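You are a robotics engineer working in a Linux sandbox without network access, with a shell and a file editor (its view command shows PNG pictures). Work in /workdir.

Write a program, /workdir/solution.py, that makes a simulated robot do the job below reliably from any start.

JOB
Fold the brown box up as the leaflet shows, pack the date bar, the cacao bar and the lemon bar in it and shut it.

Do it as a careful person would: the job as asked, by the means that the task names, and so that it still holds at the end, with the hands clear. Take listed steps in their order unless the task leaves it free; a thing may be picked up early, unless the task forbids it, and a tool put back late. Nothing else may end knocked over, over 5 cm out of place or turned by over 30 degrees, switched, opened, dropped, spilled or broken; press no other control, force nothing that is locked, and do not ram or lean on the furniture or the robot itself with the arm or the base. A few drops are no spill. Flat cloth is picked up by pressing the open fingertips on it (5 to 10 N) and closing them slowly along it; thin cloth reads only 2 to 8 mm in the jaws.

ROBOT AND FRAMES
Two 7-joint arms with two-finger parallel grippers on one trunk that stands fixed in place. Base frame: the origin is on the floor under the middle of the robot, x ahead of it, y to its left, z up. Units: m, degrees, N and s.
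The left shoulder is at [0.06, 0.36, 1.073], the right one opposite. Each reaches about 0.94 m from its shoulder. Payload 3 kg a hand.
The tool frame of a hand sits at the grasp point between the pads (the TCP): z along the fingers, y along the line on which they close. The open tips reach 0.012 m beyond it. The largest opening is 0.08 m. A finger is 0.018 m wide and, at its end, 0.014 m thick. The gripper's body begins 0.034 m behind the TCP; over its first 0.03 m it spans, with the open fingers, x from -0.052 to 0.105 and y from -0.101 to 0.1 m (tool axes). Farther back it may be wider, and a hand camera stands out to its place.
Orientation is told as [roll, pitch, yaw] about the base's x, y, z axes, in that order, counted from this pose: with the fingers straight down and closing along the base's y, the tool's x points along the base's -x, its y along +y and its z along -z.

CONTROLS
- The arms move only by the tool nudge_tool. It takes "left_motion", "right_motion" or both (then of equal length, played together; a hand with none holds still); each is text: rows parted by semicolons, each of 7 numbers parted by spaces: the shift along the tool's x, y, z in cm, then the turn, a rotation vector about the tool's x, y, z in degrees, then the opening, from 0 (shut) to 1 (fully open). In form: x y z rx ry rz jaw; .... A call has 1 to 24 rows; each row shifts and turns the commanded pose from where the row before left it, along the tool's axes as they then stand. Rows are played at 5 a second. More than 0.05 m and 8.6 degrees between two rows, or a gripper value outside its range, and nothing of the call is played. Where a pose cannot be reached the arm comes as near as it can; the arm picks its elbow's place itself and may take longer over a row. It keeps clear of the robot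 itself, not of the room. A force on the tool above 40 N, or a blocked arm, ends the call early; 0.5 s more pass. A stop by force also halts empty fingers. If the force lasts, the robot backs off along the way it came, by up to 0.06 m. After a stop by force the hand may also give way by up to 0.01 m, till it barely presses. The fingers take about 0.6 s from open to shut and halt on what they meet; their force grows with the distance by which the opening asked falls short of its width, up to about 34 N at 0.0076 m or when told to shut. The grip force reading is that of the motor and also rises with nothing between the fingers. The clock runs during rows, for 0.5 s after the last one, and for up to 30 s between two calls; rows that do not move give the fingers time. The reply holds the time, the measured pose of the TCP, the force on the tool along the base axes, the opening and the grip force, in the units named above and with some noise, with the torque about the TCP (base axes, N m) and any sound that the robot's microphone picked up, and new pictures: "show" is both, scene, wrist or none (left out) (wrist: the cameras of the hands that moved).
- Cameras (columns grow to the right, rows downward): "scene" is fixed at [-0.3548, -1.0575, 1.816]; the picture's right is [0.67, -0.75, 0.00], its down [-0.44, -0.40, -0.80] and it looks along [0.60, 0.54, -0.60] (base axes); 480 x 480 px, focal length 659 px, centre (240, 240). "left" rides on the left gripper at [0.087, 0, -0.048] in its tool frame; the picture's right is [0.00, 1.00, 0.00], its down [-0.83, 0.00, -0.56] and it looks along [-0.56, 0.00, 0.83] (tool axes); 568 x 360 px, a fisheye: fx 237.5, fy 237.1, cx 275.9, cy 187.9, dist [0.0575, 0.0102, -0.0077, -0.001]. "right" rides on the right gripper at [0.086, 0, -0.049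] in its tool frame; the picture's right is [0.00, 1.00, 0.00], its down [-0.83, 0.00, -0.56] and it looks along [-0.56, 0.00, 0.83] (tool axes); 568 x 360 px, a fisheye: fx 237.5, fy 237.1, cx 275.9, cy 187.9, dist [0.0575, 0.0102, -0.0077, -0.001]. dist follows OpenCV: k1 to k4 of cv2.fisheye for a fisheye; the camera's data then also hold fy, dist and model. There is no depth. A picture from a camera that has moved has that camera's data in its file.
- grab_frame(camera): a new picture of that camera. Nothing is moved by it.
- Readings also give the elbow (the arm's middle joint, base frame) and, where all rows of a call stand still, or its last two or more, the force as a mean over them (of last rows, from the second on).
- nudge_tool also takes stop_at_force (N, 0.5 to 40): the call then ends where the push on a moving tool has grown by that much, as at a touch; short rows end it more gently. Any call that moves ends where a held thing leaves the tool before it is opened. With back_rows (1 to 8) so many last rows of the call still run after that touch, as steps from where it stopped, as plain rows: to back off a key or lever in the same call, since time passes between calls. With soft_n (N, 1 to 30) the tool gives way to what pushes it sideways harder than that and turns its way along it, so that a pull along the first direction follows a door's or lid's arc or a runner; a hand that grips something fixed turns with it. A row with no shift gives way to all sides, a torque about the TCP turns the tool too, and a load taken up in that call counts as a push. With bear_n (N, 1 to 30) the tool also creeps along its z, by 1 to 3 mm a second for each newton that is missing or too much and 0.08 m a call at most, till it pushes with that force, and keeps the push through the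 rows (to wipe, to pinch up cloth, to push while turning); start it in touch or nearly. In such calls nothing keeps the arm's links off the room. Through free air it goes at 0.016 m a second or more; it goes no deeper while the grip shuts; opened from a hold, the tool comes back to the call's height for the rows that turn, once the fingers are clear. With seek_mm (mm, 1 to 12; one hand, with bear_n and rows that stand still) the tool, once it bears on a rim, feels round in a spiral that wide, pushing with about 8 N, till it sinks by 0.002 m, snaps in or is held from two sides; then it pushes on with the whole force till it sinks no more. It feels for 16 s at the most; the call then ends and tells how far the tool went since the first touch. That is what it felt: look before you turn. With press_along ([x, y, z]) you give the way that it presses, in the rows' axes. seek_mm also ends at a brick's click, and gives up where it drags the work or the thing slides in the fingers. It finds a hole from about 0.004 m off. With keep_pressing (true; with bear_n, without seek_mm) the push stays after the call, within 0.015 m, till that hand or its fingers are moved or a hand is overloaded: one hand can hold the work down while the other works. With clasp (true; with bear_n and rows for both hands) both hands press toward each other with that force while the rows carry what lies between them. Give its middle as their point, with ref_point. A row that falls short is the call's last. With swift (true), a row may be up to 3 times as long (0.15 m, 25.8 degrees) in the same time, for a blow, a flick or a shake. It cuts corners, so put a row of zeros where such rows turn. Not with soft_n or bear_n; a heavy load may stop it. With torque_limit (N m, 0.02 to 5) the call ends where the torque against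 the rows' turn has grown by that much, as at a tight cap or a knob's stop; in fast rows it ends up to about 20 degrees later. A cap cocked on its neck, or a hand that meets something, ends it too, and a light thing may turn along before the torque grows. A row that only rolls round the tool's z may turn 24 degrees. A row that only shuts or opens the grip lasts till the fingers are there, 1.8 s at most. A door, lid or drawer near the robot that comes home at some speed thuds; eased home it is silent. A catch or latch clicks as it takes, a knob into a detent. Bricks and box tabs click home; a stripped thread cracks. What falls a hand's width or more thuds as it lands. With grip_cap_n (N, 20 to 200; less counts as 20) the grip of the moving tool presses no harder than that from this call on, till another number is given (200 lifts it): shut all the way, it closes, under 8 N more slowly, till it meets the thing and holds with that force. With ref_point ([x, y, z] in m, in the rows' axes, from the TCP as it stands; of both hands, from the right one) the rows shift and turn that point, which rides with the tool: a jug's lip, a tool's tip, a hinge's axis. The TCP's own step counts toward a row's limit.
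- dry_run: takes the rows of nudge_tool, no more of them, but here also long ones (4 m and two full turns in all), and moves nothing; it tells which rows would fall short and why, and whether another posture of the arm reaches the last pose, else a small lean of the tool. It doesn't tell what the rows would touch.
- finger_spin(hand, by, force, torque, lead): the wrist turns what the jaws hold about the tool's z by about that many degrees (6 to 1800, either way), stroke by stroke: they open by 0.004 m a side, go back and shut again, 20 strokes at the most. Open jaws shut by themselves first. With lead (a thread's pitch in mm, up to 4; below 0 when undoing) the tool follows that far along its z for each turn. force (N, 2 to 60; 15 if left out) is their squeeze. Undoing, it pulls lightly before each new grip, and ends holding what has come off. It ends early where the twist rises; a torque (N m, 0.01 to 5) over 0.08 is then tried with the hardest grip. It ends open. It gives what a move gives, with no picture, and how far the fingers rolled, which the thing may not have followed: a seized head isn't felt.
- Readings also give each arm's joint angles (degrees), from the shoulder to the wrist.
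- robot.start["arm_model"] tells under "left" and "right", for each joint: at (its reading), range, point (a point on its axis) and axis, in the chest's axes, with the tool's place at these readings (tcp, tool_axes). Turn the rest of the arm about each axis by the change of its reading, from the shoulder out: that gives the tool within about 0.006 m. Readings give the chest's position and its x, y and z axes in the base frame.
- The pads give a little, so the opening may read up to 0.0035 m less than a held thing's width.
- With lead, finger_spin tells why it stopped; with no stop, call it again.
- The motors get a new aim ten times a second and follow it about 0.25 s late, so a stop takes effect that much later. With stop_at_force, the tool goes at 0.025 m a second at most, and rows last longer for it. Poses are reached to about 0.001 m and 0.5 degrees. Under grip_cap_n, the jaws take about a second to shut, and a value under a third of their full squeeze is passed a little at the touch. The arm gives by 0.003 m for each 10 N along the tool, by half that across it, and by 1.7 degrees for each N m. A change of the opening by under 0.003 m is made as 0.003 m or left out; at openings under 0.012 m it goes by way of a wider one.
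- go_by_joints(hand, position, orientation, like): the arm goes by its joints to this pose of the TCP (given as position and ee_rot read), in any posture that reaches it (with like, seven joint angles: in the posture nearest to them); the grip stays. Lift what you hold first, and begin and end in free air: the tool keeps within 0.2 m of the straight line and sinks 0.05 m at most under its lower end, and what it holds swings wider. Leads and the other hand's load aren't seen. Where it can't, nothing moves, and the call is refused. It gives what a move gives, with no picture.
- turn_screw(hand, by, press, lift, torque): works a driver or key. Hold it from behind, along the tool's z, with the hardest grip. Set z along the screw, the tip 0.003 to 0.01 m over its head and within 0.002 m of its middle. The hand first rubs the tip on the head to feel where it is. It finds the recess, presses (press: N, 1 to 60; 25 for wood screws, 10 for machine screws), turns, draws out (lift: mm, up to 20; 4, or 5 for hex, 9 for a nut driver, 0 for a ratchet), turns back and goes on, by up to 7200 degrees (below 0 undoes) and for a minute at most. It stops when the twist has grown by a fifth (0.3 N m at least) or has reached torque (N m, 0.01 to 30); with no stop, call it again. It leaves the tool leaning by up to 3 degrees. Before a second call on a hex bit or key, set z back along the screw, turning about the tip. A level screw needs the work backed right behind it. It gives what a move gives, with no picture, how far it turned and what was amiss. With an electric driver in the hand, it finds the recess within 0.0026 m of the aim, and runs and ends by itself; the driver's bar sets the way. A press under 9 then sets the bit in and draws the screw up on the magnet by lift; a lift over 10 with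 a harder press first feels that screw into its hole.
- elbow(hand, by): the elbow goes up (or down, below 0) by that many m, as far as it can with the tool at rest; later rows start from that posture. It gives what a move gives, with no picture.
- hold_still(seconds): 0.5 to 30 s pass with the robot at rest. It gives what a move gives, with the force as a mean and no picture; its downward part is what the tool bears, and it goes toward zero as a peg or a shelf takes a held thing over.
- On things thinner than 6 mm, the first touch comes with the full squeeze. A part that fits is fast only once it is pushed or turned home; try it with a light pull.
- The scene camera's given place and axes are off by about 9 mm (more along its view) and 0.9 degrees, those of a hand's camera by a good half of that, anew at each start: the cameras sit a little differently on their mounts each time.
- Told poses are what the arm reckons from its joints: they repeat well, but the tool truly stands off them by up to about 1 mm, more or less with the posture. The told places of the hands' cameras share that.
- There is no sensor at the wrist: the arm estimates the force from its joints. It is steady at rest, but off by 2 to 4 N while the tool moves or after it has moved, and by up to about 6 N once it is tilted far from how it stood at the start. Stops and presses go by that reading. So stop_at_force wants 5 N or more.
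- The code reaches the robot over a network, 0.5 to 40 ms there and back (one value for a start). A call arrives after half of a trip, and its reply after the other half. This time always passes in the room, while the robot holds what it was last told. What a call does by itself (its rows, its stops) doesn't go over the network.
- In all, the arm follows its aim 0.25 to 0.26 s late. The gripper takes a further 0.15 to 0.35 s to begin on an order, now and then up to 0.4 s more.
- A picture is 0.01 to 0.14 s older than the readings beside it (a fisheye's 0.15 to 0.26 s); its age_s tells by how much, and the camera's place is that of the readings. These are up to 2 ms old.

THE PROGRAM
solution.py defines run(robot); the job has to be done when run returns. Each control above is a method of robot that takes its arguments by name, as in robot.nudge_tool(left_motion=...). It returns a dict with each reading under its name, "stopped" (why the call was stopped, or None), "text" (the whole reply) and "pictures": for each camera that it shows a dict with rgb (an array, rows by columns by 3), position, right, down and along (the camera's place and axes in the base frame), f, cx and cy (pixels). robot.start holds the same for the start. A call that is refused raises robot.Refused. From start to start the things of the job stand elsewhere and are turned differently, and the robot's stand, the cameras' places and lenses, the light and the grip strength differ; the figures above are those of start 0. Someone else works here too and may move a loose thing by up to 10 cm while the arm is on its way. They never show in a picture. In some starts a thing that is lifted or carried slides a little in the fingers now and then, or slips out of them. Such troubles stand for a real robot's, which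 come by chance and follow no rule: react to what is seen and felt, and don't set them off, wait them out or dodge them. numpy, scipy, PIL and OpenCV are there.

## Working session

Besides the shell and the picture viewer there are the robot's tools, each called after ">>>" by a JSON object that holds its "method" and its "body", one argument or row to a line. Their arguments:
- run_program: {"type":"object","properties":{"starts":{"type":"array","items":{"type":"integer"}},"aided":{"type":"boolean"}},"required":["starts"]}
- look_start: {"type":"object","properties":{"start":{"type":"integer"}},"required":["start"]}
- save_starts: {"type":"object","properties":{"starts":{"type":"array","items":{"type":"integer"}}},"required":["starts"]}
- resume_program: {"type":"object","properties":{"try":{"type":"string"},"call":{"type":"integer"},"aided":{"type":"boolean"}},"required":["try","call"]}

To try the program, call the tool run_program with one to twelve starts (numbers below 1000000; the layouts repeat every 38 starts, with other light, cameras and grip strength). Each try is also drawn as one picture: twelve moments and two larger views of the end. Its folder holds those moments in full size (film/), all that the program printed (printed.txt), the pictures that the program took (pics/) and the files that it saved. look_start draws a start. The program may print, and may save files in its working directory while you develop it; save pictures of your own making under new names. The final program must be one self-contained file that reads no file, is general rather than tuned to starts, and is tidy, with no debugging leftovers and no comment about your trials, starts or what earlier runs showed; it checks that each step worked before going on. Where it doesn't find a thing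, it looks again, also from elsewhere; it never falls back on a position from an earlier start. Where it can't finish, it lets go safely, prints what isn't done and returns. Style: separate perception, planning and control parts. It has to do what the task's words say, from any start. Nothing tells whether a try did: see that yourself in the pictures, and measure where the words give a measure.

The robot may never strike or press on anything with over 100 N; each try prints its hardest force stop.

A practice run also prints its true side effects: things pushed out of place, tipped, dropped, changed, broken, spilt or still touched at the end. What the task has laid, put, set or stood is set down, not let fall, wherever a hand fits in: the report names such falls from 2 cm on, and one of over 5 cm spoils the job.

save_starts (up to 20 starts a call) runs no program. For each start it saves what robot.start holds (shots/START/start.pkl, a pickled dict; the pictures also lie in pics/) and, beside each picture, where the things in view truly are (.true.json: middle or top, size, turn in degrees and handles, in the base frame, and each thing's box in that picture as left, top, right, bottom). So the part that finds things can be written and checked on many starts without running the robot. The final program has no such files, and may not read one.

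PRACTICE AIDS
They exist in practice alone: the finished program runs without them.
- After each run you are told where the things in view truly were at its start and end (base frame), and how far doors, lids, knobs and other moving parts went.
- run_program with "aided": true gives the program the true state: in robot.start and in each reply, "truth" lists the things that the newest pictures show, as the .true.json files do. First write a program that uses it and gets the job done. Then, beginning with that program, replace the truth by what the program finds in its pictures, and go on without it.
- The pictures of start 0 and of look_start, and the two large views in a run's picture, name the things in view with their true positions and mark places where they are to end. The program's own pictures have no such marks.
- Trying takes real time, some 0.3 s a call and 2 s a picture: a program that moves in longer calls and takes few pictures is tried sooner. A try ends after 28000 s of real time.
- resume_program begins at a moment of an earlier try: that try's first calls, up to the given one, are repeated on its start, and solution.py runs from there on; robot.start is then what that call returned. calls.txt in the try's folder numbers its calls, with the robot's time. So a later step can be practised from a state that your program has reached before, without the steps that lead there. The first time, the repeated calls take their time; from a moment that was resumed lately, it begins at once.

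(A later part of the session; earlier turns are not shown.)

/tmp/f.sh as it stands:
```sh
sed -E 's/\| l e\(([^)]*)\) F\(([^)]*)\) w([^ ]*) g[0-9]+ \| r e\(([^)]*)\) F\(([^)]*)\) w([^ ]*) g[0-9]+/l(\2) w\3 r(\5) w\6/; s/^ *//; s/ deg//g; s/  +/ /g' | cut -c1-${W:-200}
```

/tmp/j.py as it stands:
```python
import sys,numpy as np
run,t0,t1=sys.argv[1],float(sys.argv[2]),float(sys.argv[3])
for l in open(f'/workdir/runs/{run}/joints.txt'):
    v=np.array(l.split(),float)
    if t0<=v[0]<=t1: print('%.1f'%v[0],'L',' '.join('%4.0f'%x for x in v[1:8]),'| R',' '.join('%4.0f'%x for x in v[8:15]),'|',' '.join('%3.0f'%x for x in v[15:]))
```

View /workdir/runs/040_start50/film.png

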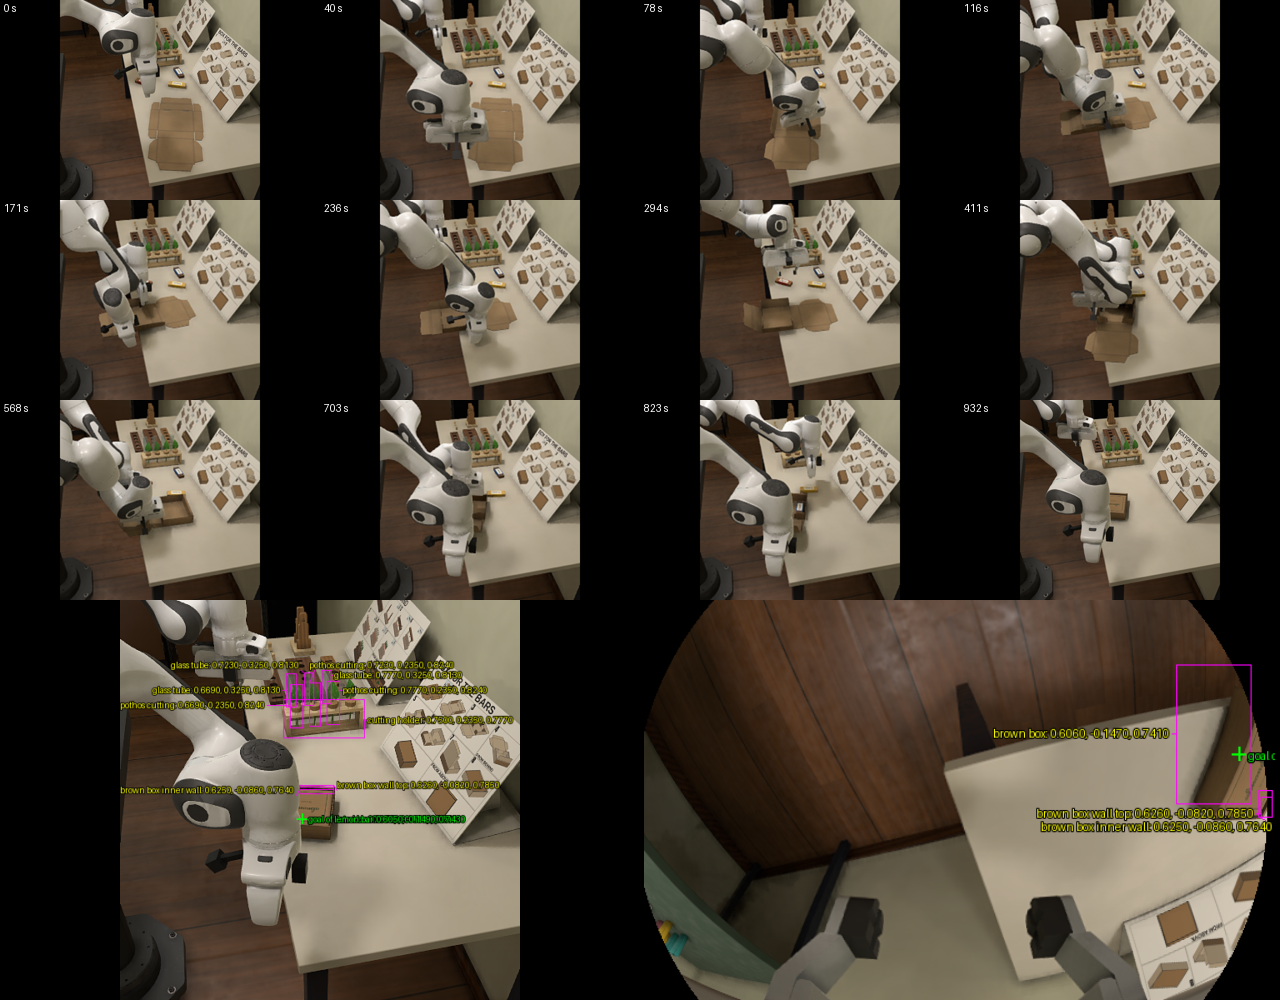

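```bash
cd /workdir; for s in 57 59; do sed -n '/^== 6/,/^== 7/p' runs/040_start$s/log.txt | tail -17 | W=130 bash /tmp/f.sh | grep -v "^\. "; done; python3 /tmp/j.py 040_start57 450 458; python3 /tmp/j.py 040_start59 452 460; python3 /tmp/j.py 040_start60 448 454;  python3 /tmp/j.py 040_start89 441 447
```

```text
LOOK t 470 (716.3, -210.2, -264.9) err(0.3 -1.2 0.1) rw=45/58/57
gripped t 477.8 l(1.3 -0.8 0.5) w0.0 r(0.7 0.1 0.2) w2.6
carried t 478.7 l(1.2 -0.7 0.6) w0.0 r(0.6 1.3 0.3) w2.6
LOOK t 486 (708.2, -201.7, -269.6) err(0.2 -0.7 0.4) rw=45/58/57
entered t 495.5 l(0.3 0.4 -0.8) w0.0 r(-6.8 -0.2 24.6) w0.0
lifted t 497.2 l(0.9 3.0 -2.5) w0.0 r(-6.5 -0.5 24.2) w0.0
over t 499.4 l(-1.1 14.3 14.2) w0.0 r(-2.8 -2.0 22.3) w0.0
LOOK t 509 (708.7, -202.0, -269.4) err(0.7 -2.0 -0.4)
entered t 518.7 l(-2.9 1.9 17.0) w0.0 r(2.0 -0.2 -0.3) w0.0
lifted t 520.4 l(-0.3 4.2 16.4) w0.0 r(0.8 -5.4 -0.3) w0.0
over t 522.7 l(-0.2 5.3 16.9) w0.0 r(-2.0 -15.7 16.8) w0.0
LOOK t 534 (710.0, -203.3, -270.2) err(1.0 -1.3 -0.2)
== 7 raising the back wall t 534.4
entered t 453.1 l(-4.3 2.1 17.1) w0.0 r(1.8 -0.6 -0.1) w0.0
lifted t 454.8 l(-2.0 4.0 17.3) w0.0 r(1.1 -5.3 -2.6) w0.0
> stopped in row 5 (left hand): the force on the tool passed its limit at 40 N (the readings are from after the stop); the command
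> HALT stopped in row 5 (left hand): the force on the tool passed its limit at 40 N (the readings are from after the stop); the co
LOOK t 478 (719.2, -196.0, -277.7) err(0.2 0.0 0.3) lw=45/61/None
gripped t 485.7 l(-0.1 -0.4 1.4) w0.0 r(1.4 -0.2 0.3) w2.6
carried t 486.6 l(-0.1 -0.2 1.2) w0.0 r(1.4 0.3 0.3) w2.6
LOOK t 494 (711.3, -200.1, -270.0) err(1.3 -0.1 0.0) lw=45/61/None
entered t 505.3 l(-3.7 3.1 17.3) w0.0 r(2.4 -0.6 0.1) w0.0
lifted t 507.0 l(-4.0 3.5 17.4) w0.0 r(1.7 -1.4 -1.0) w0.0
over t 510.1 l(-2.6 2.4 18.3) w0.0 r(-4.0 -14.1 18.3) w0.0
LOOK t 522 (712.3, -200.6, -270.2) err(1.3 0.4 -0.2)
== 7 raising the back wall t 521.9
450.8 L   56   45  -12  110   86   28 -121 | R  -27   36   32  135  -19   14  -71 |   1   2  -0  -6  -0  24
452.6 L   59   42  -14  110   81   28 -114 | R  -27   36   32  135  -19   14  -71 |   1   4  -6  -4  -1  24
454.3 L   55   41   -7  108   71   24 -105 | R  -27   36   32  135  -19   14  -71 |   0  -0   0   2   0  -0
455.9 L   55   41   -7  108   71   24 -105 | R  -27   36   32  135  -19   14  -71 |   1  -0   0   2   1   1
457.2 L   55   30  -10  117   65   27 -102 | R  -27   36   32  135  -19   14  -71 |   1  -1  -1   2   0   3
453.1 L   56   52  -12   91   38   32  -73 | R  -58   47   44  143  -16   12  -94 |  -4   2  17   2  -1  -0
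454.8 L   56   52  -12   91   38   32  -73 | R  -62   43   51  146  -14   14  -92 |  -2   4  17   1  -5  -3
456.3 L   56   52  -12   91   38   32  -73 | R  -57   40   51  147  -14   12  -87 |   0   2   4   2  -1  -0
457.8 L   56   52  -12   91   38   32  -73 | R  -57   40   51  147  -14   12  -87 |   1  -0   2   1  -0  -1
459.1 L   57   43  -14   98   35   35  -72 | R  -57   40   51  147  -14   12  -87 |   0   0   1   2   0  -1
448.5 L   54   46   -9  108   84   26 -119 | R  -28   36   32  135  -18   14  -73 |   0   1  -1  -9  -2  27
450.3 L   56   42  -10  109   78   26 -112 | R  -28   36   32  135  -18   14  -73 |   1   5  -4  -8  -2  28
452.0 L   52   42   -4  107   69   22 -104 | R  -28   36   32  135  -18   14  -73 |  -0  -0   1  -4  -3   4
453.5 L   52   42   -4  107   69   22 -104 | R  -28   36   32  135  -18   14  -73 |  -1  -1   0  -3  -2   4
441.4 L   43   49    7  102   66   17 -107 | R  -47   42   42  134  -41   20  -62 |   1   3   2  -8   1  25
443.1 L   47   46    3  102   63   20 -100 | R  -47   42   42  134  -41   20  -62 |  -1   6  -1  -8  -0  26
444.4 L   51   46    0  100   57   21  -93 | R  -47   42   42  134  -41   20  -62 |  -0   1   0  -2   0   1
446.0 L   51   46    0  100   57   21  -92 | R  -47   42   42  134  -41   20  -62 |  -0   1   1  -4   2   2
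```

```bash
cd /workdir; sed -n '/^== 5/,/^== 6/p' runs/040_start50/log.txt | W=150 bash /tmp/f.sh | sed -n '4,60p' | cut -c1-130; python3 /tmp/j.py 040_start50 350 362
```

```text
LOOK t 312 (630.0, -188.4, 164.4) err(1.0 -0.4 -0.6)
. GOAL roll (629.0, -188.0, 165.0) ; areas [0.] ; share 0.91
gripped t 319.1 l(-1.6 -1.6 -0.1) w0.0 r(-3.0 0.4 1.5) w2.8
upright t 320.8 l(-1.6 -2.2 0.8) w0.0 r(-1.4 1.1 7.4) w2.8
lifted t 328.8 l(1.7 1.2 3.0) w31.0 r(-2.3 -1.5 8.3) w2.8
over t 331.0 l(-0.6 6.2 10.1) w31.0 r(-3.7 -7.1 8.3) w2.8
freed t 332.9 l(1.7 2.0 9.2) w31.6 r(-0.7 1.0 0.3) w29.8
gripped t 338.1 l(0.2 -0.8 11.0) w31.9 r(2.8 0.4 0.3) w3.1
upright t 340.0 l(-0.9 -0.8 8.3) w31.9 r(1.3 0.3 3.6) w2.8
over t 340.7 l(-2.9 -0.5 10.6) w32.2 r(1.6 0.4 3.2) w2.8
freed t 343.0 l(-1.9 -1.3 9.7) w31.9 r(-1.1 1.2 -0.3) w29.8
gripped t 348.1 l(-2.4 1.3 11.3) w31.9 r(1.6 0.1 -0.9) w3.1
upright t 349.0 l(-0.7 0.4 8.2) w31.6 r(0.0 -1.4 4.0) w2.8
freed t 351.7 l(0.6 -0.3 7.0) w31.6 r(-1.1 0.5 0.2) w29.8
> stopped in row 6 (left hand): the force on the tool passed its limit at 46 N (the readings are from after the stop); the command
> HALT stopped in row 6 (left hand): the force on the tool passed its limit at 46 N (the readings are from after the stop); the co
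LOOK t 373 (623.5, -227.6, 161.6) err(0.5 -1.6 -0.4) lfe=92/89/88 wt=49/49/54
. areas [ 0. 7298. -326. -1201.] ; share 0.96
gripped t 380.8 l(0.4 -0.5 -1.1) w31.0 r(-1.2 -0.1 2.6) w2.8
carried t 382.1 l(0.2 -0.7 -1.0) w31.0 r(-3.5 -1.9 5.9) w2.8
LOOK t 390 (630.1, -188.8, 164.5) err(1.1 -0.8 -0.5) lfe=92/90/88 wt=49/49/54
. GOAL roll (629.0, -188.0, 165.0) ; areas [0.] ; share 0.96
gripped t 398.1 l(0.6 -1.3 -0.5) w31.0 r(-2.8 -1.6 0.7) w2.8
upright t 399.6 l(-0.1 0.3 0.3) w31.0 r(-5.2 2.6 9.3) w2.8
lifted t 406.1 l(0.8 0.4 2.2) w31.0 r(-3.1 -1.4 8.9) w2.8
over t 408.1 l(-0.3 5.8 5.5) w30.7 r(-2.6 -4.4 7.1) w2.8
> right hand out of reach, approached as far as the arm can: row 6 (row 6: joint 5, 6 at its end (1 is at the shoulder); short by 
> HALT a pose is out of reach
> right hand out of reach, approached as far as the arm can: row 2 (row 2: joint 5, 6 at its end (1 is at the shoulder); short by 
> right hand out of reach, approached as far as the arm can: row 1 (row 1: joint 5, 6 at its end (1 is at the shoulder); short by 
LOOK t 430 (620.8, -219.3, 163.0) err(0.8 -1.3 0.0) wt=49/49/54
. UNWOUND right [-3.6, -7.4, -18.5, 138.1, -2.9, 48.8, -20.0] ; areas [ 0. 8188. 774. -91.] ; share 0.98
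gripped t 438.0 l(-1.3 -0.8 -0.5) w31.0 r(-2.0 -0.6 3.7) w2.8
carried t 439.4 l(-1.3 -0.9 -0.6) w31.0 r(-2.0 -2.4 4.4) w2.8
LOOK t 447 (630.3, -189.7, 164.5) err(0.3 -0.7 -0.5) wt=49/49/54
. GOAL roll (629.0, -188.0, 165.0) ; areas [0.] ; share 0.97
gripped t 454.7 l(-0.2 -1.4 0.0) w31.0 r(-3.0 0.2 -0.1) w2.8
upright t 456.2 l(-0.8 -1.9 -0.2) w31.0 r(-2.0 1.1 6.0) w2.8
lifted t 463.0 l(2.4 0.3 2.0) w31.0 r(-3.0 0.9 8.0) w2.8
over t 464.9 l(2.2 4.8 5.8) w30.7 r(-5.3 -2.2 8.4) w2.8
freed t 468.3 l(1.6 0.6 5.3) w31.3 r(-0.7 -0.7 -0.1) w29.8
gripped t 473.6 l(0.5 1.3 8.0) w31.3 r(-0.9 -1.0 0.8) w4.0
upright t 475.3 l(-1.2 0.1 4.8) w31.3 r(1.3 -2.0 1.9) w2.8
over t 476.0 l(-2.6 -0.5 6.2) w31.6 r(0.3 -2.7 2.1) w2.8
freed t 478.3 l(-1.4 -0.2 5.8) w31.3 r(-1.0 0.3 1.1) w29.8
gripped t 484.0 l(-2.5 0.6 7.5) w31.6 r(-0.3 0.2 1.5) w3.1
upright t 484.9 l(0.0 -0.1 3.2) w31.3 r(-3.8 1.8 5.7) w2.8
freed t 487.5 l(0.5 -0.8 3.4) w31.3 r(-2.2 0.3 -1.3) w29.8
down t 492.7 l(-0.7 -3.5 2.5) w31.9 r(-1.9 0.9 -1.6) w29.8
pinched t 495.5 l(-0.2 -0.5 0.1) w9.3 r(-1.8 0.9 -1.6) w29.8
sunk t 497.6 l(-5.4 2.9 18.5) w9.3 r(-1.8 0.9 -1.6) w29.8
> heard: click, click
open t 499.9 l(0.0 -1.4 -1.6) w30.4 r(-2.2 0.8 -1.7) w29.8
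seat t 503.6 l(-6.5 3.3 22.8) w0.0 r(-2.5 0.7 -1.7) w29.8
LOOK t 513 (632.9, -192.1, 164.4) err(0.9 -1.1 -0.6)
. areas [ 0. -15553. -22028. -22572.] ; share 0.96
== 6 folding the lid's flap and wings t 512.8
351.7 L   44   62  -12   68   46   50   -7 | R  -19   22   32  140   -4   15  -60 |   1  -0   7  -1   0   0
354.8 L   44   62  -12   68   46   50   -7 | R  -50   -0   28  142    0   39  -96 |   1   0   8  -0   2   0
356.5 L   52   68  -24   56   30   59   12 | R  -50   -0   28  142   -0   39  -96 |   1  -0   6   0   0   0
358.0 L   52   68  -24   56   30   59   12 | R  -50   -0   28  142   -0   39  -96 |   0  -1   6   1   0   1
359.3 L   53   62  -25   60   28   62   12 | R  -50   -0   28  142   -0   39  -96 |   0  -1   1   0   0   1
361.4 L   52   53  -26   54   24   75   15 | R  -50   -0   28  142   -0   39  -96 |  -0  -0  -1   0   0   1
```

```bash
cd /workdir/dev; wc -l src/*.py; cat src/a_base.py; cat src/c_plan.py
```

```text
   74 src/a_base.py
   20 src/b_aid.py
  426 src/b_see.py
  383 src/c_plan.py
  130 src/d_ctrl.py
  470 src/e_job.py
   81 src/z_dev.py
 1584 total
"""Fold a roll-end mailer box, pack three bars in it and shut it."""
import re
from itertools import islice, product

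import cv2
import numpy as np
from scipy.spatial.transform import Rotation

# Lengths are in mm and angles in degrees throughout; heights count from the table top.
# Box frame: origin under the middle of the base, +y toward the lid, +x toward the right side.
HANDS = ("left", "right")
TABLE_Z = 740.0
DOWN = np.diag([-1.0, 1.0, -1.0])
CARD = 3.0
SIDE_X, SIDE_L = 81.5, 43.5
EAR_Y = 68.3
WALL_Y, WALL_L, TOP_L, INNER_L = 71.5, 43.5, 6.5, 40.5
BACK_L, LID_L = 43.1, 132.8
WING_X, WING_L = 77.0, 36.0
FLAP_Y, FLAP_L = 247.4, 35.6
SIDES = {1: "right", -1: "left"}
BAR_W, BAR_L, BAR_H, WRAPPER_L = 34.0, 95.0, 19.0, 55.0
BAR_NAMES = ("date", "cacao", "lemon")


class Trouble(Exception):
    """A step that cannot be carried out."""


class Halt(Trouble):
    """A motion that had to be broken off."""


def unit(angle):
    return np.array([np.cos(np.radians(angle)), np.sin(np.radians(angle))])


def wrap(angle, centre=0.0, period=360.0):
    return (angle - centre + period / 2) % period - period / 2 + centre


def turn(vector):
    return Rotation.from_rotvec(vector, degrees=True).as_matrix()


def other(hand):
    return "left" if hand == "right" else "right"


class Place:
    """A pose on the table."""

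    def __init__(self, x, y, yaw):
        self.xy = np.array([x, y], float)
        self.yaw = float(yaw)
        self.axes = turn([0, 0, yaw])

    def world(self, points):
        points = np.asarray(points, float)
        n = points.shape[-1]
        return points @ self.axes[:n, :n].T + np.append(self.xy, 0)[:n]

    def local(self, points):
        points = np.asarray(points, float)
        n = points.shape[-1]
        return (points - np.append(self.xy, 0)[:n]) @ self.axes[:n, :n]

    def __repr__(self):
        return "(%.1f, %.1f, %.1f deg)" % (*self.xy, self.yaw)


ROOM = Place(0, 0, 0)


# ------------------------------------------------------------------ planning
# A waypoint is [x, y, z of the TCP, yaw, lean about x, lean about y, opening].
YAW_MIDDLE = {"left": -85.0, "right": 65.0}
LEFT_SHOULDER = np.array([60.0, 360.0, 333.0])
TIP = (0, 0, 12)
CAMERA = (87, 0, -48)
INNER_CORNER = (-8.5, 0, 11.5)
OUTER_CORNER = (7.5, 0, 12)
PRESS = 9.0
ALOFT = 195.0
ROLL_X = -18.0
BAR_OPEN, BAR_SHUT = 50.0, 29.5
BAR_LIFTS = (24.0, 52.5)
PORCH = (0, -170)
CLUTTER_H = 158.0
MARGINS = (4, 1, -3)


def attitude(way):
    return turn([way[4], way[5], 0]) @ turn([0, 0, way[3]]) @ DOWN


def waypoint(hand, place, at, facing, lean=0.0, toward=None, jaw=0.0, part=TIP):
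    """Put `part` of the tool at `at`, the camera side facing one way and the wrist leaning another."""
    yaw = wrap(place.yaw + facing - 180, YAW_MIDDLE[hand])
    tilt = lean * unit(place.yaw + (facing if toward is None else toward) + 90)
    way = np.array([0, 0, 0, yaw, *tilt, jaw], float)
    way[:3] = place.world(at) - attitude(way) @ part
    return way


def raised(way, by):
    return way + [0, 0, by, 0, 0, 0, 0]


def shifted(way, place, by):
    return way + np.r_[place.axes @ by, np.zeros(4)]


def with_jaw(way, jaw):
    return np.append(way[:6], jaw)


def subdivide(start, path, step, spin):
    """Waypoints through the path that lie no more than a step and a spin apart."""
    ways = []
    for goal in path:
        change = goal - start
        n = int(np.ceil(max(np.linalg.norm(change[:3]) / step, 1.05 * np.linalg.norm(change[3:6]) / spin, 1e-3)))
        ways += [with_jaw(start + change * (i + 1) / n, goal[6]) for i in range(n)]
        start = goal
    return ways


def overlook(hand, at, facing, lean=22.0, height=290.0):
    """The hand's camera above a point; the more the wrist leans away from it, the more steeply it looks down."""
    return waypoint(hand, ROOM, (min(at[0], 630), at[1], height), facing, lean, facing + 180, 56, CAMERA)


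def vantages(shift):
    """Three poses from which the left hand sees the table beside the box."""
    return [overlook("left", np.add(at, shift), facing, lean, 330)
            for at, facing, lean in (((570, 0), 195, 0), ((590, 150), 170, 0), ((630, 80), 180, -14))]


def nearest_bar(scene, depth=np.inf):
    """How far to the right the loose bars reach that lie within `depth` of the table's edge."""
    corners = [bar_block(bar) for name, bar in scene.bars.items() if name in scene.loose]
    return min([points[:, 1].min() for points in corners if points[:, 0].min() < scene.edge + depth], default=0.0)


def lane(scene):
    """The y at which the box can be worked on clear of the bars."""
    return min(-200.0, nearest_bar(scene) - 150, nearest_bar(scene, 160) - 200)


def near_side(box):
    """The side of the flat box that faces the robot, and the spot along it at which to lift it."""
    side = 1 if box.axes[0, 0] < 0 else -1
    return side, side * np.interp(wrap(box.yaw, 0, 180), [-30, 0, 20], [10, -35, -48])


def station(scene, name):
    """Where the box has to lie for a step, so that the panel in question overhangs the table's edge."""
    edge, y = scene.edge, lane(scene)
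    square = 180 * round(scene.box.yaw / 180)
    flat = Place(0, 0, np.clip(scene.box.yaw, square - 30, square + 30))
    side, along = near_side(flat)
    return {
        "side": Place(edge - 36 - flat.world((side * 119, along))[0], min(-200, nearest_bar(scene) - (190 if side > 0 else 300)), flat.yaw),
        "front": Place(min(edge + 6, 530), y, 270),
        "roll": Place(edge + 98, min(-188, nearest_bar(scene) - 135), 165),
        "lid": Place(edge + 180, y, 90),
        "pack": Place(min(edge + 78, 603), min(-145, nearest_bar(scene, 220) - 115), 163),
    }[name]


def outcomes_of(crease, *bends):
    """The bends at which a crease may come to rest, the wanted one first."""
    return [{crease: bend} for bend in bends]


def hold_down(hand, box, at, facing, lean, skew=0.0):
    """Shut fingers bearing on flat card."""
    toward = facing + np.degrees(np.arctan2(skew, lean))
    corner = (7.5, -13 * np.sign(skew), 12)
    return waypoint(hand, box, (*at, CARD - PRESS), facing, np.hypot(lean, skew), toward, part=corner)


def ease_down(hold):
    return [raised(hold, z) for z in np.arange(PRESS + 3, -1, -3)]


def fold_path(hand, box, hinge, outward, length, stop, end_lean, skew=0.0):
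    """Get under an overhanging panel, carry it round and crease it flat on its parent."""
    def way(uz, lean):
        at = hinge + uz[0] * unit(outward)
        toward = outward + np.degrees(np.arctan2(skew, lean))
        return waypoint(hand, box, (*at, uz[1]), outward, np.hypot(lean, skew), toward, part=(-8.5, -13 * np.sign(skew), 11.5))

    def face(angle, radius, push=0.0):
        return radius * unit(angle) + (CARD / 2 - push) * unit(angle - 90) + [0, CARD / 2]

    ramp = 30.0
    below = 12 * unit(270 - ramp)
    enter = [way((length + 9, 15), ramp), way((length + 9, -15), ramp), way((length - 5, -15), ramp)]
    lift = [way(face(a, length) + below, ramp) for a in range(0, 61, 12)]
    over = []
    for a in np.linspace(60, stop, round((stop - 60) / 15) + 1)[1:]:
        share = (a - 60) / (stop - 60)
        radius = np.interp(a, [120, 180], [length - 12, length + 2] if length > 40 else [length - 6, length + 8])
        push = np.interp(a, [60, 135, 165, 180], [1, 4, 3, 4] if length > 40 else [1, 4, 2, -3])
        over.append(way(face(a, radius, push), ramp + (end_lean - ramp) * share))
    if stop > 90:
        leave = [way(face(a, length - 8), end_lean) for a in (150, 120, 90) if a < stop] + [way((length - 2, length + 12), end_lean)]
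    else:
        leave = [way(face(55, length - 8), end_lean), way((length, length / 2), end_lean), way((length + 5, length), end_lean)]
    return enter, lift, over, leave


def astride(hand, box, side, at, lean, jaw, back=0.0, spin=0.0):
    """Jaws across a side wall that leans outward, ready for a spin; `at` is (inward, along the box, up the wall)."""
    facing = wrap(box.yaw + 90 + spin / 2, 235, 180) - box.yaw - spin / 2
    point = turn([0, side * lean, 0]) @ [-side * at[0], at[1], at[2]] + [side * SIDE_X, 0, CARD / 2]
    return waypoint(hand, box, point, facing, np.hypot(lean, back), np.degrees(np.arctan2(back, side * lean)), jaw)


def ear_path(hand, box, side, end):
    """Sweep an ear round with one finger, then pinch it flat on the side wall."""
    def way(inward, along, lean, jaw=44.0, up=22.0):
        return astride(hand, box, side, (inward, end * (EAR_Y - along), up), lean, jaw)

    enter = [way(-68, -38, 6, up=60), way(-68, -38, 6, up=24)]
    sweep = [way(*p) for p in ((-34, -40, 8), (-15, -32, 11), (-3, -15, 14), (1, 5, 14), (1, 24, 14))]
    pinch = [way(1, 24, 14, 0)] * 4
    leave = [way(1, 24, 14)] * 3 + [way(3, 0, 14), way(3, -22, 14), way(3, -22, 14, up=60)]
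    return enter, sweep, pinch, leave


def slide_path(grip, box, route):
    """The waypoints of a hand that takes the box along the route."""
    path, last = [], box
    for goal in route:
        n = int(max(abs(goal.yaw - last.yaw) / 7.5, np.linalg.norm(goal.xy - last.xy) / 15)) + 1
        for share in np.arange(1, n + 1) / n:
            place = Place(*(last.xy + (goal.xy - last.xy) * share), last.yaw + (goal.yaw - last.yaw) * share)
            spin = place.yaw - box.yaw
            path.append(np.r_[place.world(box.local(grip[:3])), grip[3] + spin, turn([0, 0, spin])[:2, :2] @ grip[4:6], grip[6]])
        last = goal
    return path


def side_grip(hand, box, side, end, lean=18.0, jaw=50.0, up=20.0):
    """A hold on a side wall near one end, the wrist leaning out past that end."""
    return astride(hand, box, side, (0, end * 42, up), lean, jaw, end * 12)


def roll_path(box, creased):
    """Push the front wall upright, turn the inner wall over its top and fork it down inside.

    A wall that is already creased at its top stands less high, so the fingers then pass lower.
    """
    jaw = 31.0
    inward = np.sign(attitude(waypoint("left", box, (0, 0, 0), 0))[:, 1] @ box.axes[:, 1])

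    def way(uz, lean, across, opening=jaw):
        height = min(uz[1], 0.3 * uz[1] + 38.5) if creased else uz[1]
        return waypoint("left", box, (ROLL_X, -WALL_Y - uz[0], height), 0, lean, -90, opening, (0, inward * across, 12))

    back = jaw / 2 + 13.5
    enter = way((102, 37), 10, back)
    lift = [way(uz, lean, back) for uz, lean in (((84, 38), 12), ((72, 44), 17), ((58, 56), 27), ((44, 66), 32), ((30, 73), 32), ((15, 77), 32), ((1, 78), 32))]
    over = [way(uz, lean, back) for uz, lean in (((-14, 77), 32), ((-26, 73), 32), ((-36, 65), 31), ((-42, 54), 30))]
    over.append(way((0.5, 30), 25, -jaw / 2))
    down = [way((0.5, z), lean, -jaw / 2) for z, lean in ((27, 18), (23, 9), (19, 0), (7, 0))]
    pinch = way((-TOP_L / 2, 8), 0, 0, 0)
    return enter, lift, over, down, pinch


def lid_face(hinge, angle, radius):
    """A point of the lid's outer face, behind and above the foot of the back wall."""
    return np.array([0, CARD / 2 + hinge]) + radius * unit(angle) + CARD / 2 * unit(angle - 90)


def back_path(box, x, start):
    """Get under the end of the lid and bring it upright together with the back wall."""
    def way(uz):
        return waypoint("right", box, (x, WALL_Y + uz[0], uz[1]), 90, 30, part=INNER_CORNER)

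    length, below = BACK_L + LID_L, 14 * unit(240)
    first = lid_face(0, start, length) + below
    enter = [way((length + 24, 60)), way((length + 24, 30)), way((length + 14, first[1])), way(first)]
    lift = [way(lid_face(0, a, length) + below) for a in np.linspace(start, 55, 6)]
    lift += [way(lid_face(0, a, length - 16)) for a in (65, 77, 90)]
    leave = [way(lid_face(0, a, length - 16)) for a in (75, 60)] + [way(lid_face(0, a, length) + below) for a in (45, 30, 20)]
    return enter, lift, leave + [way((length + 20, 60))]


def on_lid(box, at, lean, across):
    """The right hand, open along the box, with a point of its front finger at `at` (behind the back wall, up)."""
    facing, jaw = 0, 57.0
    ahead = -np.sign(attitude(waypoint("right", box, (0, 0, 0), facing))[:, 1] @ box.axes[:, 1])
    return waypoint("right", box, (0, WALL_Y + at[0], at[1]), facing, lean, 90, jaw, (0, ahead * (jaw / 2 + across), 12))


def lid_path(box, start):
    """Raise the back wall by the end of the lid, then bring the lid over till the rear finger backs the wall."""
    length, below = BACK_L + LID_L, 10 * unit(261)
    first = lid_face(0, start, length) + below
    enter = [on_lid(box, first + step, 30, 13) for step in ((22, 25), (22, 0), (8, 0))]
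    lift = [on_lid(box, lid_face(0, a, length) + below, 30, 13) for a in np.linspace(start, 60, 4)]
    lift += [on_lid(box, lid_face(0, a, length - 16), 30, 13) for a in (70, 80, 90)]
    lift += [on_lid(box, lid_face(BACK_L, 180 - gape, radius), 32, 13) for gape, radius in ((75, 104), (60, 88))]
    lower = [on_lid(box, lid_face(BACK_L, 180 - gape, radius), 34, 13) for gape, radius in ((48, 72), (40, 65), (33, 63))]
    return enter, lift, lower + [over_lid(box, a) for a in (27, 22)]


def over_lid(box, gape, push=2.5):
    """One finger on the nearly shut lid, the other behind the back wall."""
    lean, radius = (np.interp(gape, [0, 10, 22, 27], v) for v in ([15, 25, 34, 34], [53, 52, 51.5, 51]))
    return raised(on_lid(box, lid_face(BACK_L, 180 - gape, radius), lean, 0), -push)


def at_flap(box, gape, bend, radius=20.0):
    """The left hand on the flap while that is bent by `bend` on a lid that stands open by `gape`."""
    angle = 180 - gape + bend
    y, z = [WALL_Y, CARD / 2 + BACK_L] + LID_L * unit(180 - gape) + radius * unit(angle) + CARD / 2 * unit(angle - 90)
    return waypoint("left", box, (0, y, z), 270, 22, part=INNER_CORNER)


def on_front(box):
    """The left hand bearing on the top of the front wall."""
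    return waypoint("left", box, (0, -69, 46.5 - PRESS + 3), 270, 34, part=OUTER_CORNER)


def hand_points(jaw):
    """Points on the hand that face the table, in the tool's axes."""
    fingers = [(x, side * (jaw / 2 + y), z) for side in SIDES for x in (-9, 0, 9)
               for y, z in ((0, 12), (7, 12), (14, 12), (20, -4), (26, -22))]
    body = [(side * x, y, z) for side in SIDES for y in range(-100, 101, 10) for x, z in ((18, -31), (31, -85))]
    camera = [(x, side * 17, -44) for side in SIDES for x in range(-55, 116, 10)]
    wrist = [(*55 * unit(angle), z) for angle in range(0, 360, 20) for z in (-100, -160)]
    return np.array(fingers + body + camera + wrist)


def wrist_joint(way):
    """The middle of the left arm's wrist joint in this pose, and its axis, which points to the forearm's side."""
    along = attitude(way)[:, 2]
    arm = way[:3] - 207 * along - LEFT_SHOULDER
    across = arm - (arm @ along) * along
    across /= np.linalg.norm(across)
    return way[:3] - 207 * along - 88 * across, np.cross(across, along)


def within_reach(way, spare):
    """Whether the left arm can take this pose without stretching or twisting to its ends."""
    arm = wrist_joint(way)[0] - LEFT_SHOULDER
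    twist = way[3] + 180 - np.degrees(np.arctan2(arm[1], arm[0]))
    return np.linalg.norm(arm) < 708 - spare and spare - 5 < twist < 275 - spare


class Relief:
    """How high things stand around one bar, each taken to be wider than it is by a margin."""

    def __init__(self, scene, name, margin):
        self.chart, self.margin = scene.chart, margin
        self.heights = CLUTTER_H * (self.chart.distance(scene.clutter) < 6 + margin)
        bars = [bar_block(bar) for key, bar in scene.bars.items() if key != name]
        for solid in bars + plates(scene.box, scene.bends):
            self.heights = np.maximum(self.heights, self.chart.paint([solid], max(margin, 1)) * (solid[:, 2].max() + 1))

    def overlap(self, points):
        return np.sum(points[..., 2] < self.chart.read(self.heights, points))

    def admits(self, path):
        """Whether the left hand can go along the path, which keeps one attitude and opening."""
        if not all(within_reach(way, self.margin) for way in path):
            return False
        points = hand_points(path[0][6]) @ attitude(path[0]).T
        middle, axis = wrist_joint(path[0])
        housing = middle - path[0][:3] + np.outer(np.arange(-50, 131, 20), axis) - [0, 0, 48]
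        points = np.vstack([points, housing])
        return not any(self.overlap(way[:3] + points) for way in [path[0], *subdivide(path[0], path[1:], 12, 8)])


def pick_path(relief, bar, box):
    """A grasp across the bar and a low way from there to the front of the box, or None."""
    for lift in BAR_LIFTS:
        for facing in wrap(bar.yaw + 90, 110, 180) + np.array([0, 180]):
            grasp = waypoint("left", ROOM, (*bar.xy, 5), facing, jaw=BAR_OPEN)
            porch = waypoint("left", ROOM, (*box.world(PORCH), 5 + lift), facing, jaw=BAR_OPEN)
            path = [grasp, raised(grasp, lift), porch]
            load = bar_points(bar) - grasp[:3]
            if relief.admits(path) and not any(relief.overlap(way[:3] + load) for way in subdivide(path[1], [porch], 12, 8)):
                return path
    return None


def bar_points(bar):
    return bar.world([(x, y, 0) for x in np.linspace(-BAR_W, BAR_W, 5) / 2 for y in np.linspace(-BAR_L, BAR_L, 11) / 2])


def presses(bar):
    """Poses in which the lowest corner of a fingertip bears on the bar's top, the surest first."""
    spots = [(0, 0)] + [(x, y) for x in (0, -9, 9) for y in (-31, 31)]
    for jaw, at, lean, toward, facing in product((0, 70), spots, (12, 20, 28, 35, 41), range(90, 271, 18), range(-30, 270, 15)):
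        way = waypoint("left", ROOM, bar.world((*at, BAR_H - 3)), facing, lean, toward, jaw, (0, 0, 0))
        corners = np.array([(x, side * (jaw / 2 + 13), 12) for x in (-8, 8) for side in SIDES]) @ attitude(way).T
        yield shifted(way, ROOM, -corners[corners[:, 2].argmin()])


def free_spots(scene, name, margin):
    """The shifts, the shortest first, that slide a bar freely to where it can be grasped."""
    bar, tight, wide = scene.bars[name], Relief(scene, name, margin), Relief(scene, name, margin + 8)
    shifts = Chart((-300, -300), (300, 300), 15.0).points.reshape(-1, 3)
    points = bar_points(bar)
    for shift in shifts[np.argsort(np.linalg.norm(shifts, axis=1))[1:]]:
        spot = Place(*bar.xy + shift[:2], bar.yaw)
        if spot.xy[0] < scene.edge + 55 or wide.overlap(points + shift):
            continue
        rubs = max(tight.overlap(points + shift * share) for share in np.linspace(0, 1, 12)) > tight.overlap(points)
        if not rubs and pick_path(wide, spot, scene.box):
            yield shift


def pull_path(scene, name, margin):
    """A way to draw a bar by its top to where it can be grasped: the first pose and the shift, or None."""
    relief = Relief(scene, name, margin)
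    shifts = list(islice(free_spots(scene, name, margin), 40))
    for press in presses(scene.bars[name]):
        if relief.admits([press, raised(press, 60)]):
            for shift in shifts:
                if relief.admits([press, shifted(press, ROOM, shift)]):
                    return press, shift
    return None


def next_move(scene):
    """The first loose bar that can be got at, and either the path that takes it or the pull that frees it.

    A bar that lies askew in the box has to be put right before any other.
    """
    inside = np.abs(scene.box.local(scene.bars[scene.loose[0]].xy)).max() < SIDE_X
    for margin, name in product(MARGINS, scene.loose[:1] if inside else scene.loose):
        pick = pick_path(Relief(scene, name, MARGINS[0]), scene.bars[name], scene.box)
        pull = None if pick else pull_path(scene, name, margin)
        if pick or pull:
            return name, pick, pull
    raise Trouble("the %s bar cannot be reached" % scene.loose[0])


def in_box(box, x, jaw, lift=0.0):
    """The left hand at the height at which it sets a bar on the box's floor."""
    return waypoint("left", box, (x, 2, CARD + 5.5 + lift), 270, jaw=jaw)


def berth(scene, name):
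    """Where across the box a bar lies, or None unless it lies lengthwise within it."""
    bar = scene.bars[name]
    x, y = scene.box.local(bar.xy)
    return x if abs(x) < 66 and abs(y) < 24 and abs(wrap(bar.yaw - scene.box.yaw, 0, 180)) < 15 else None
```

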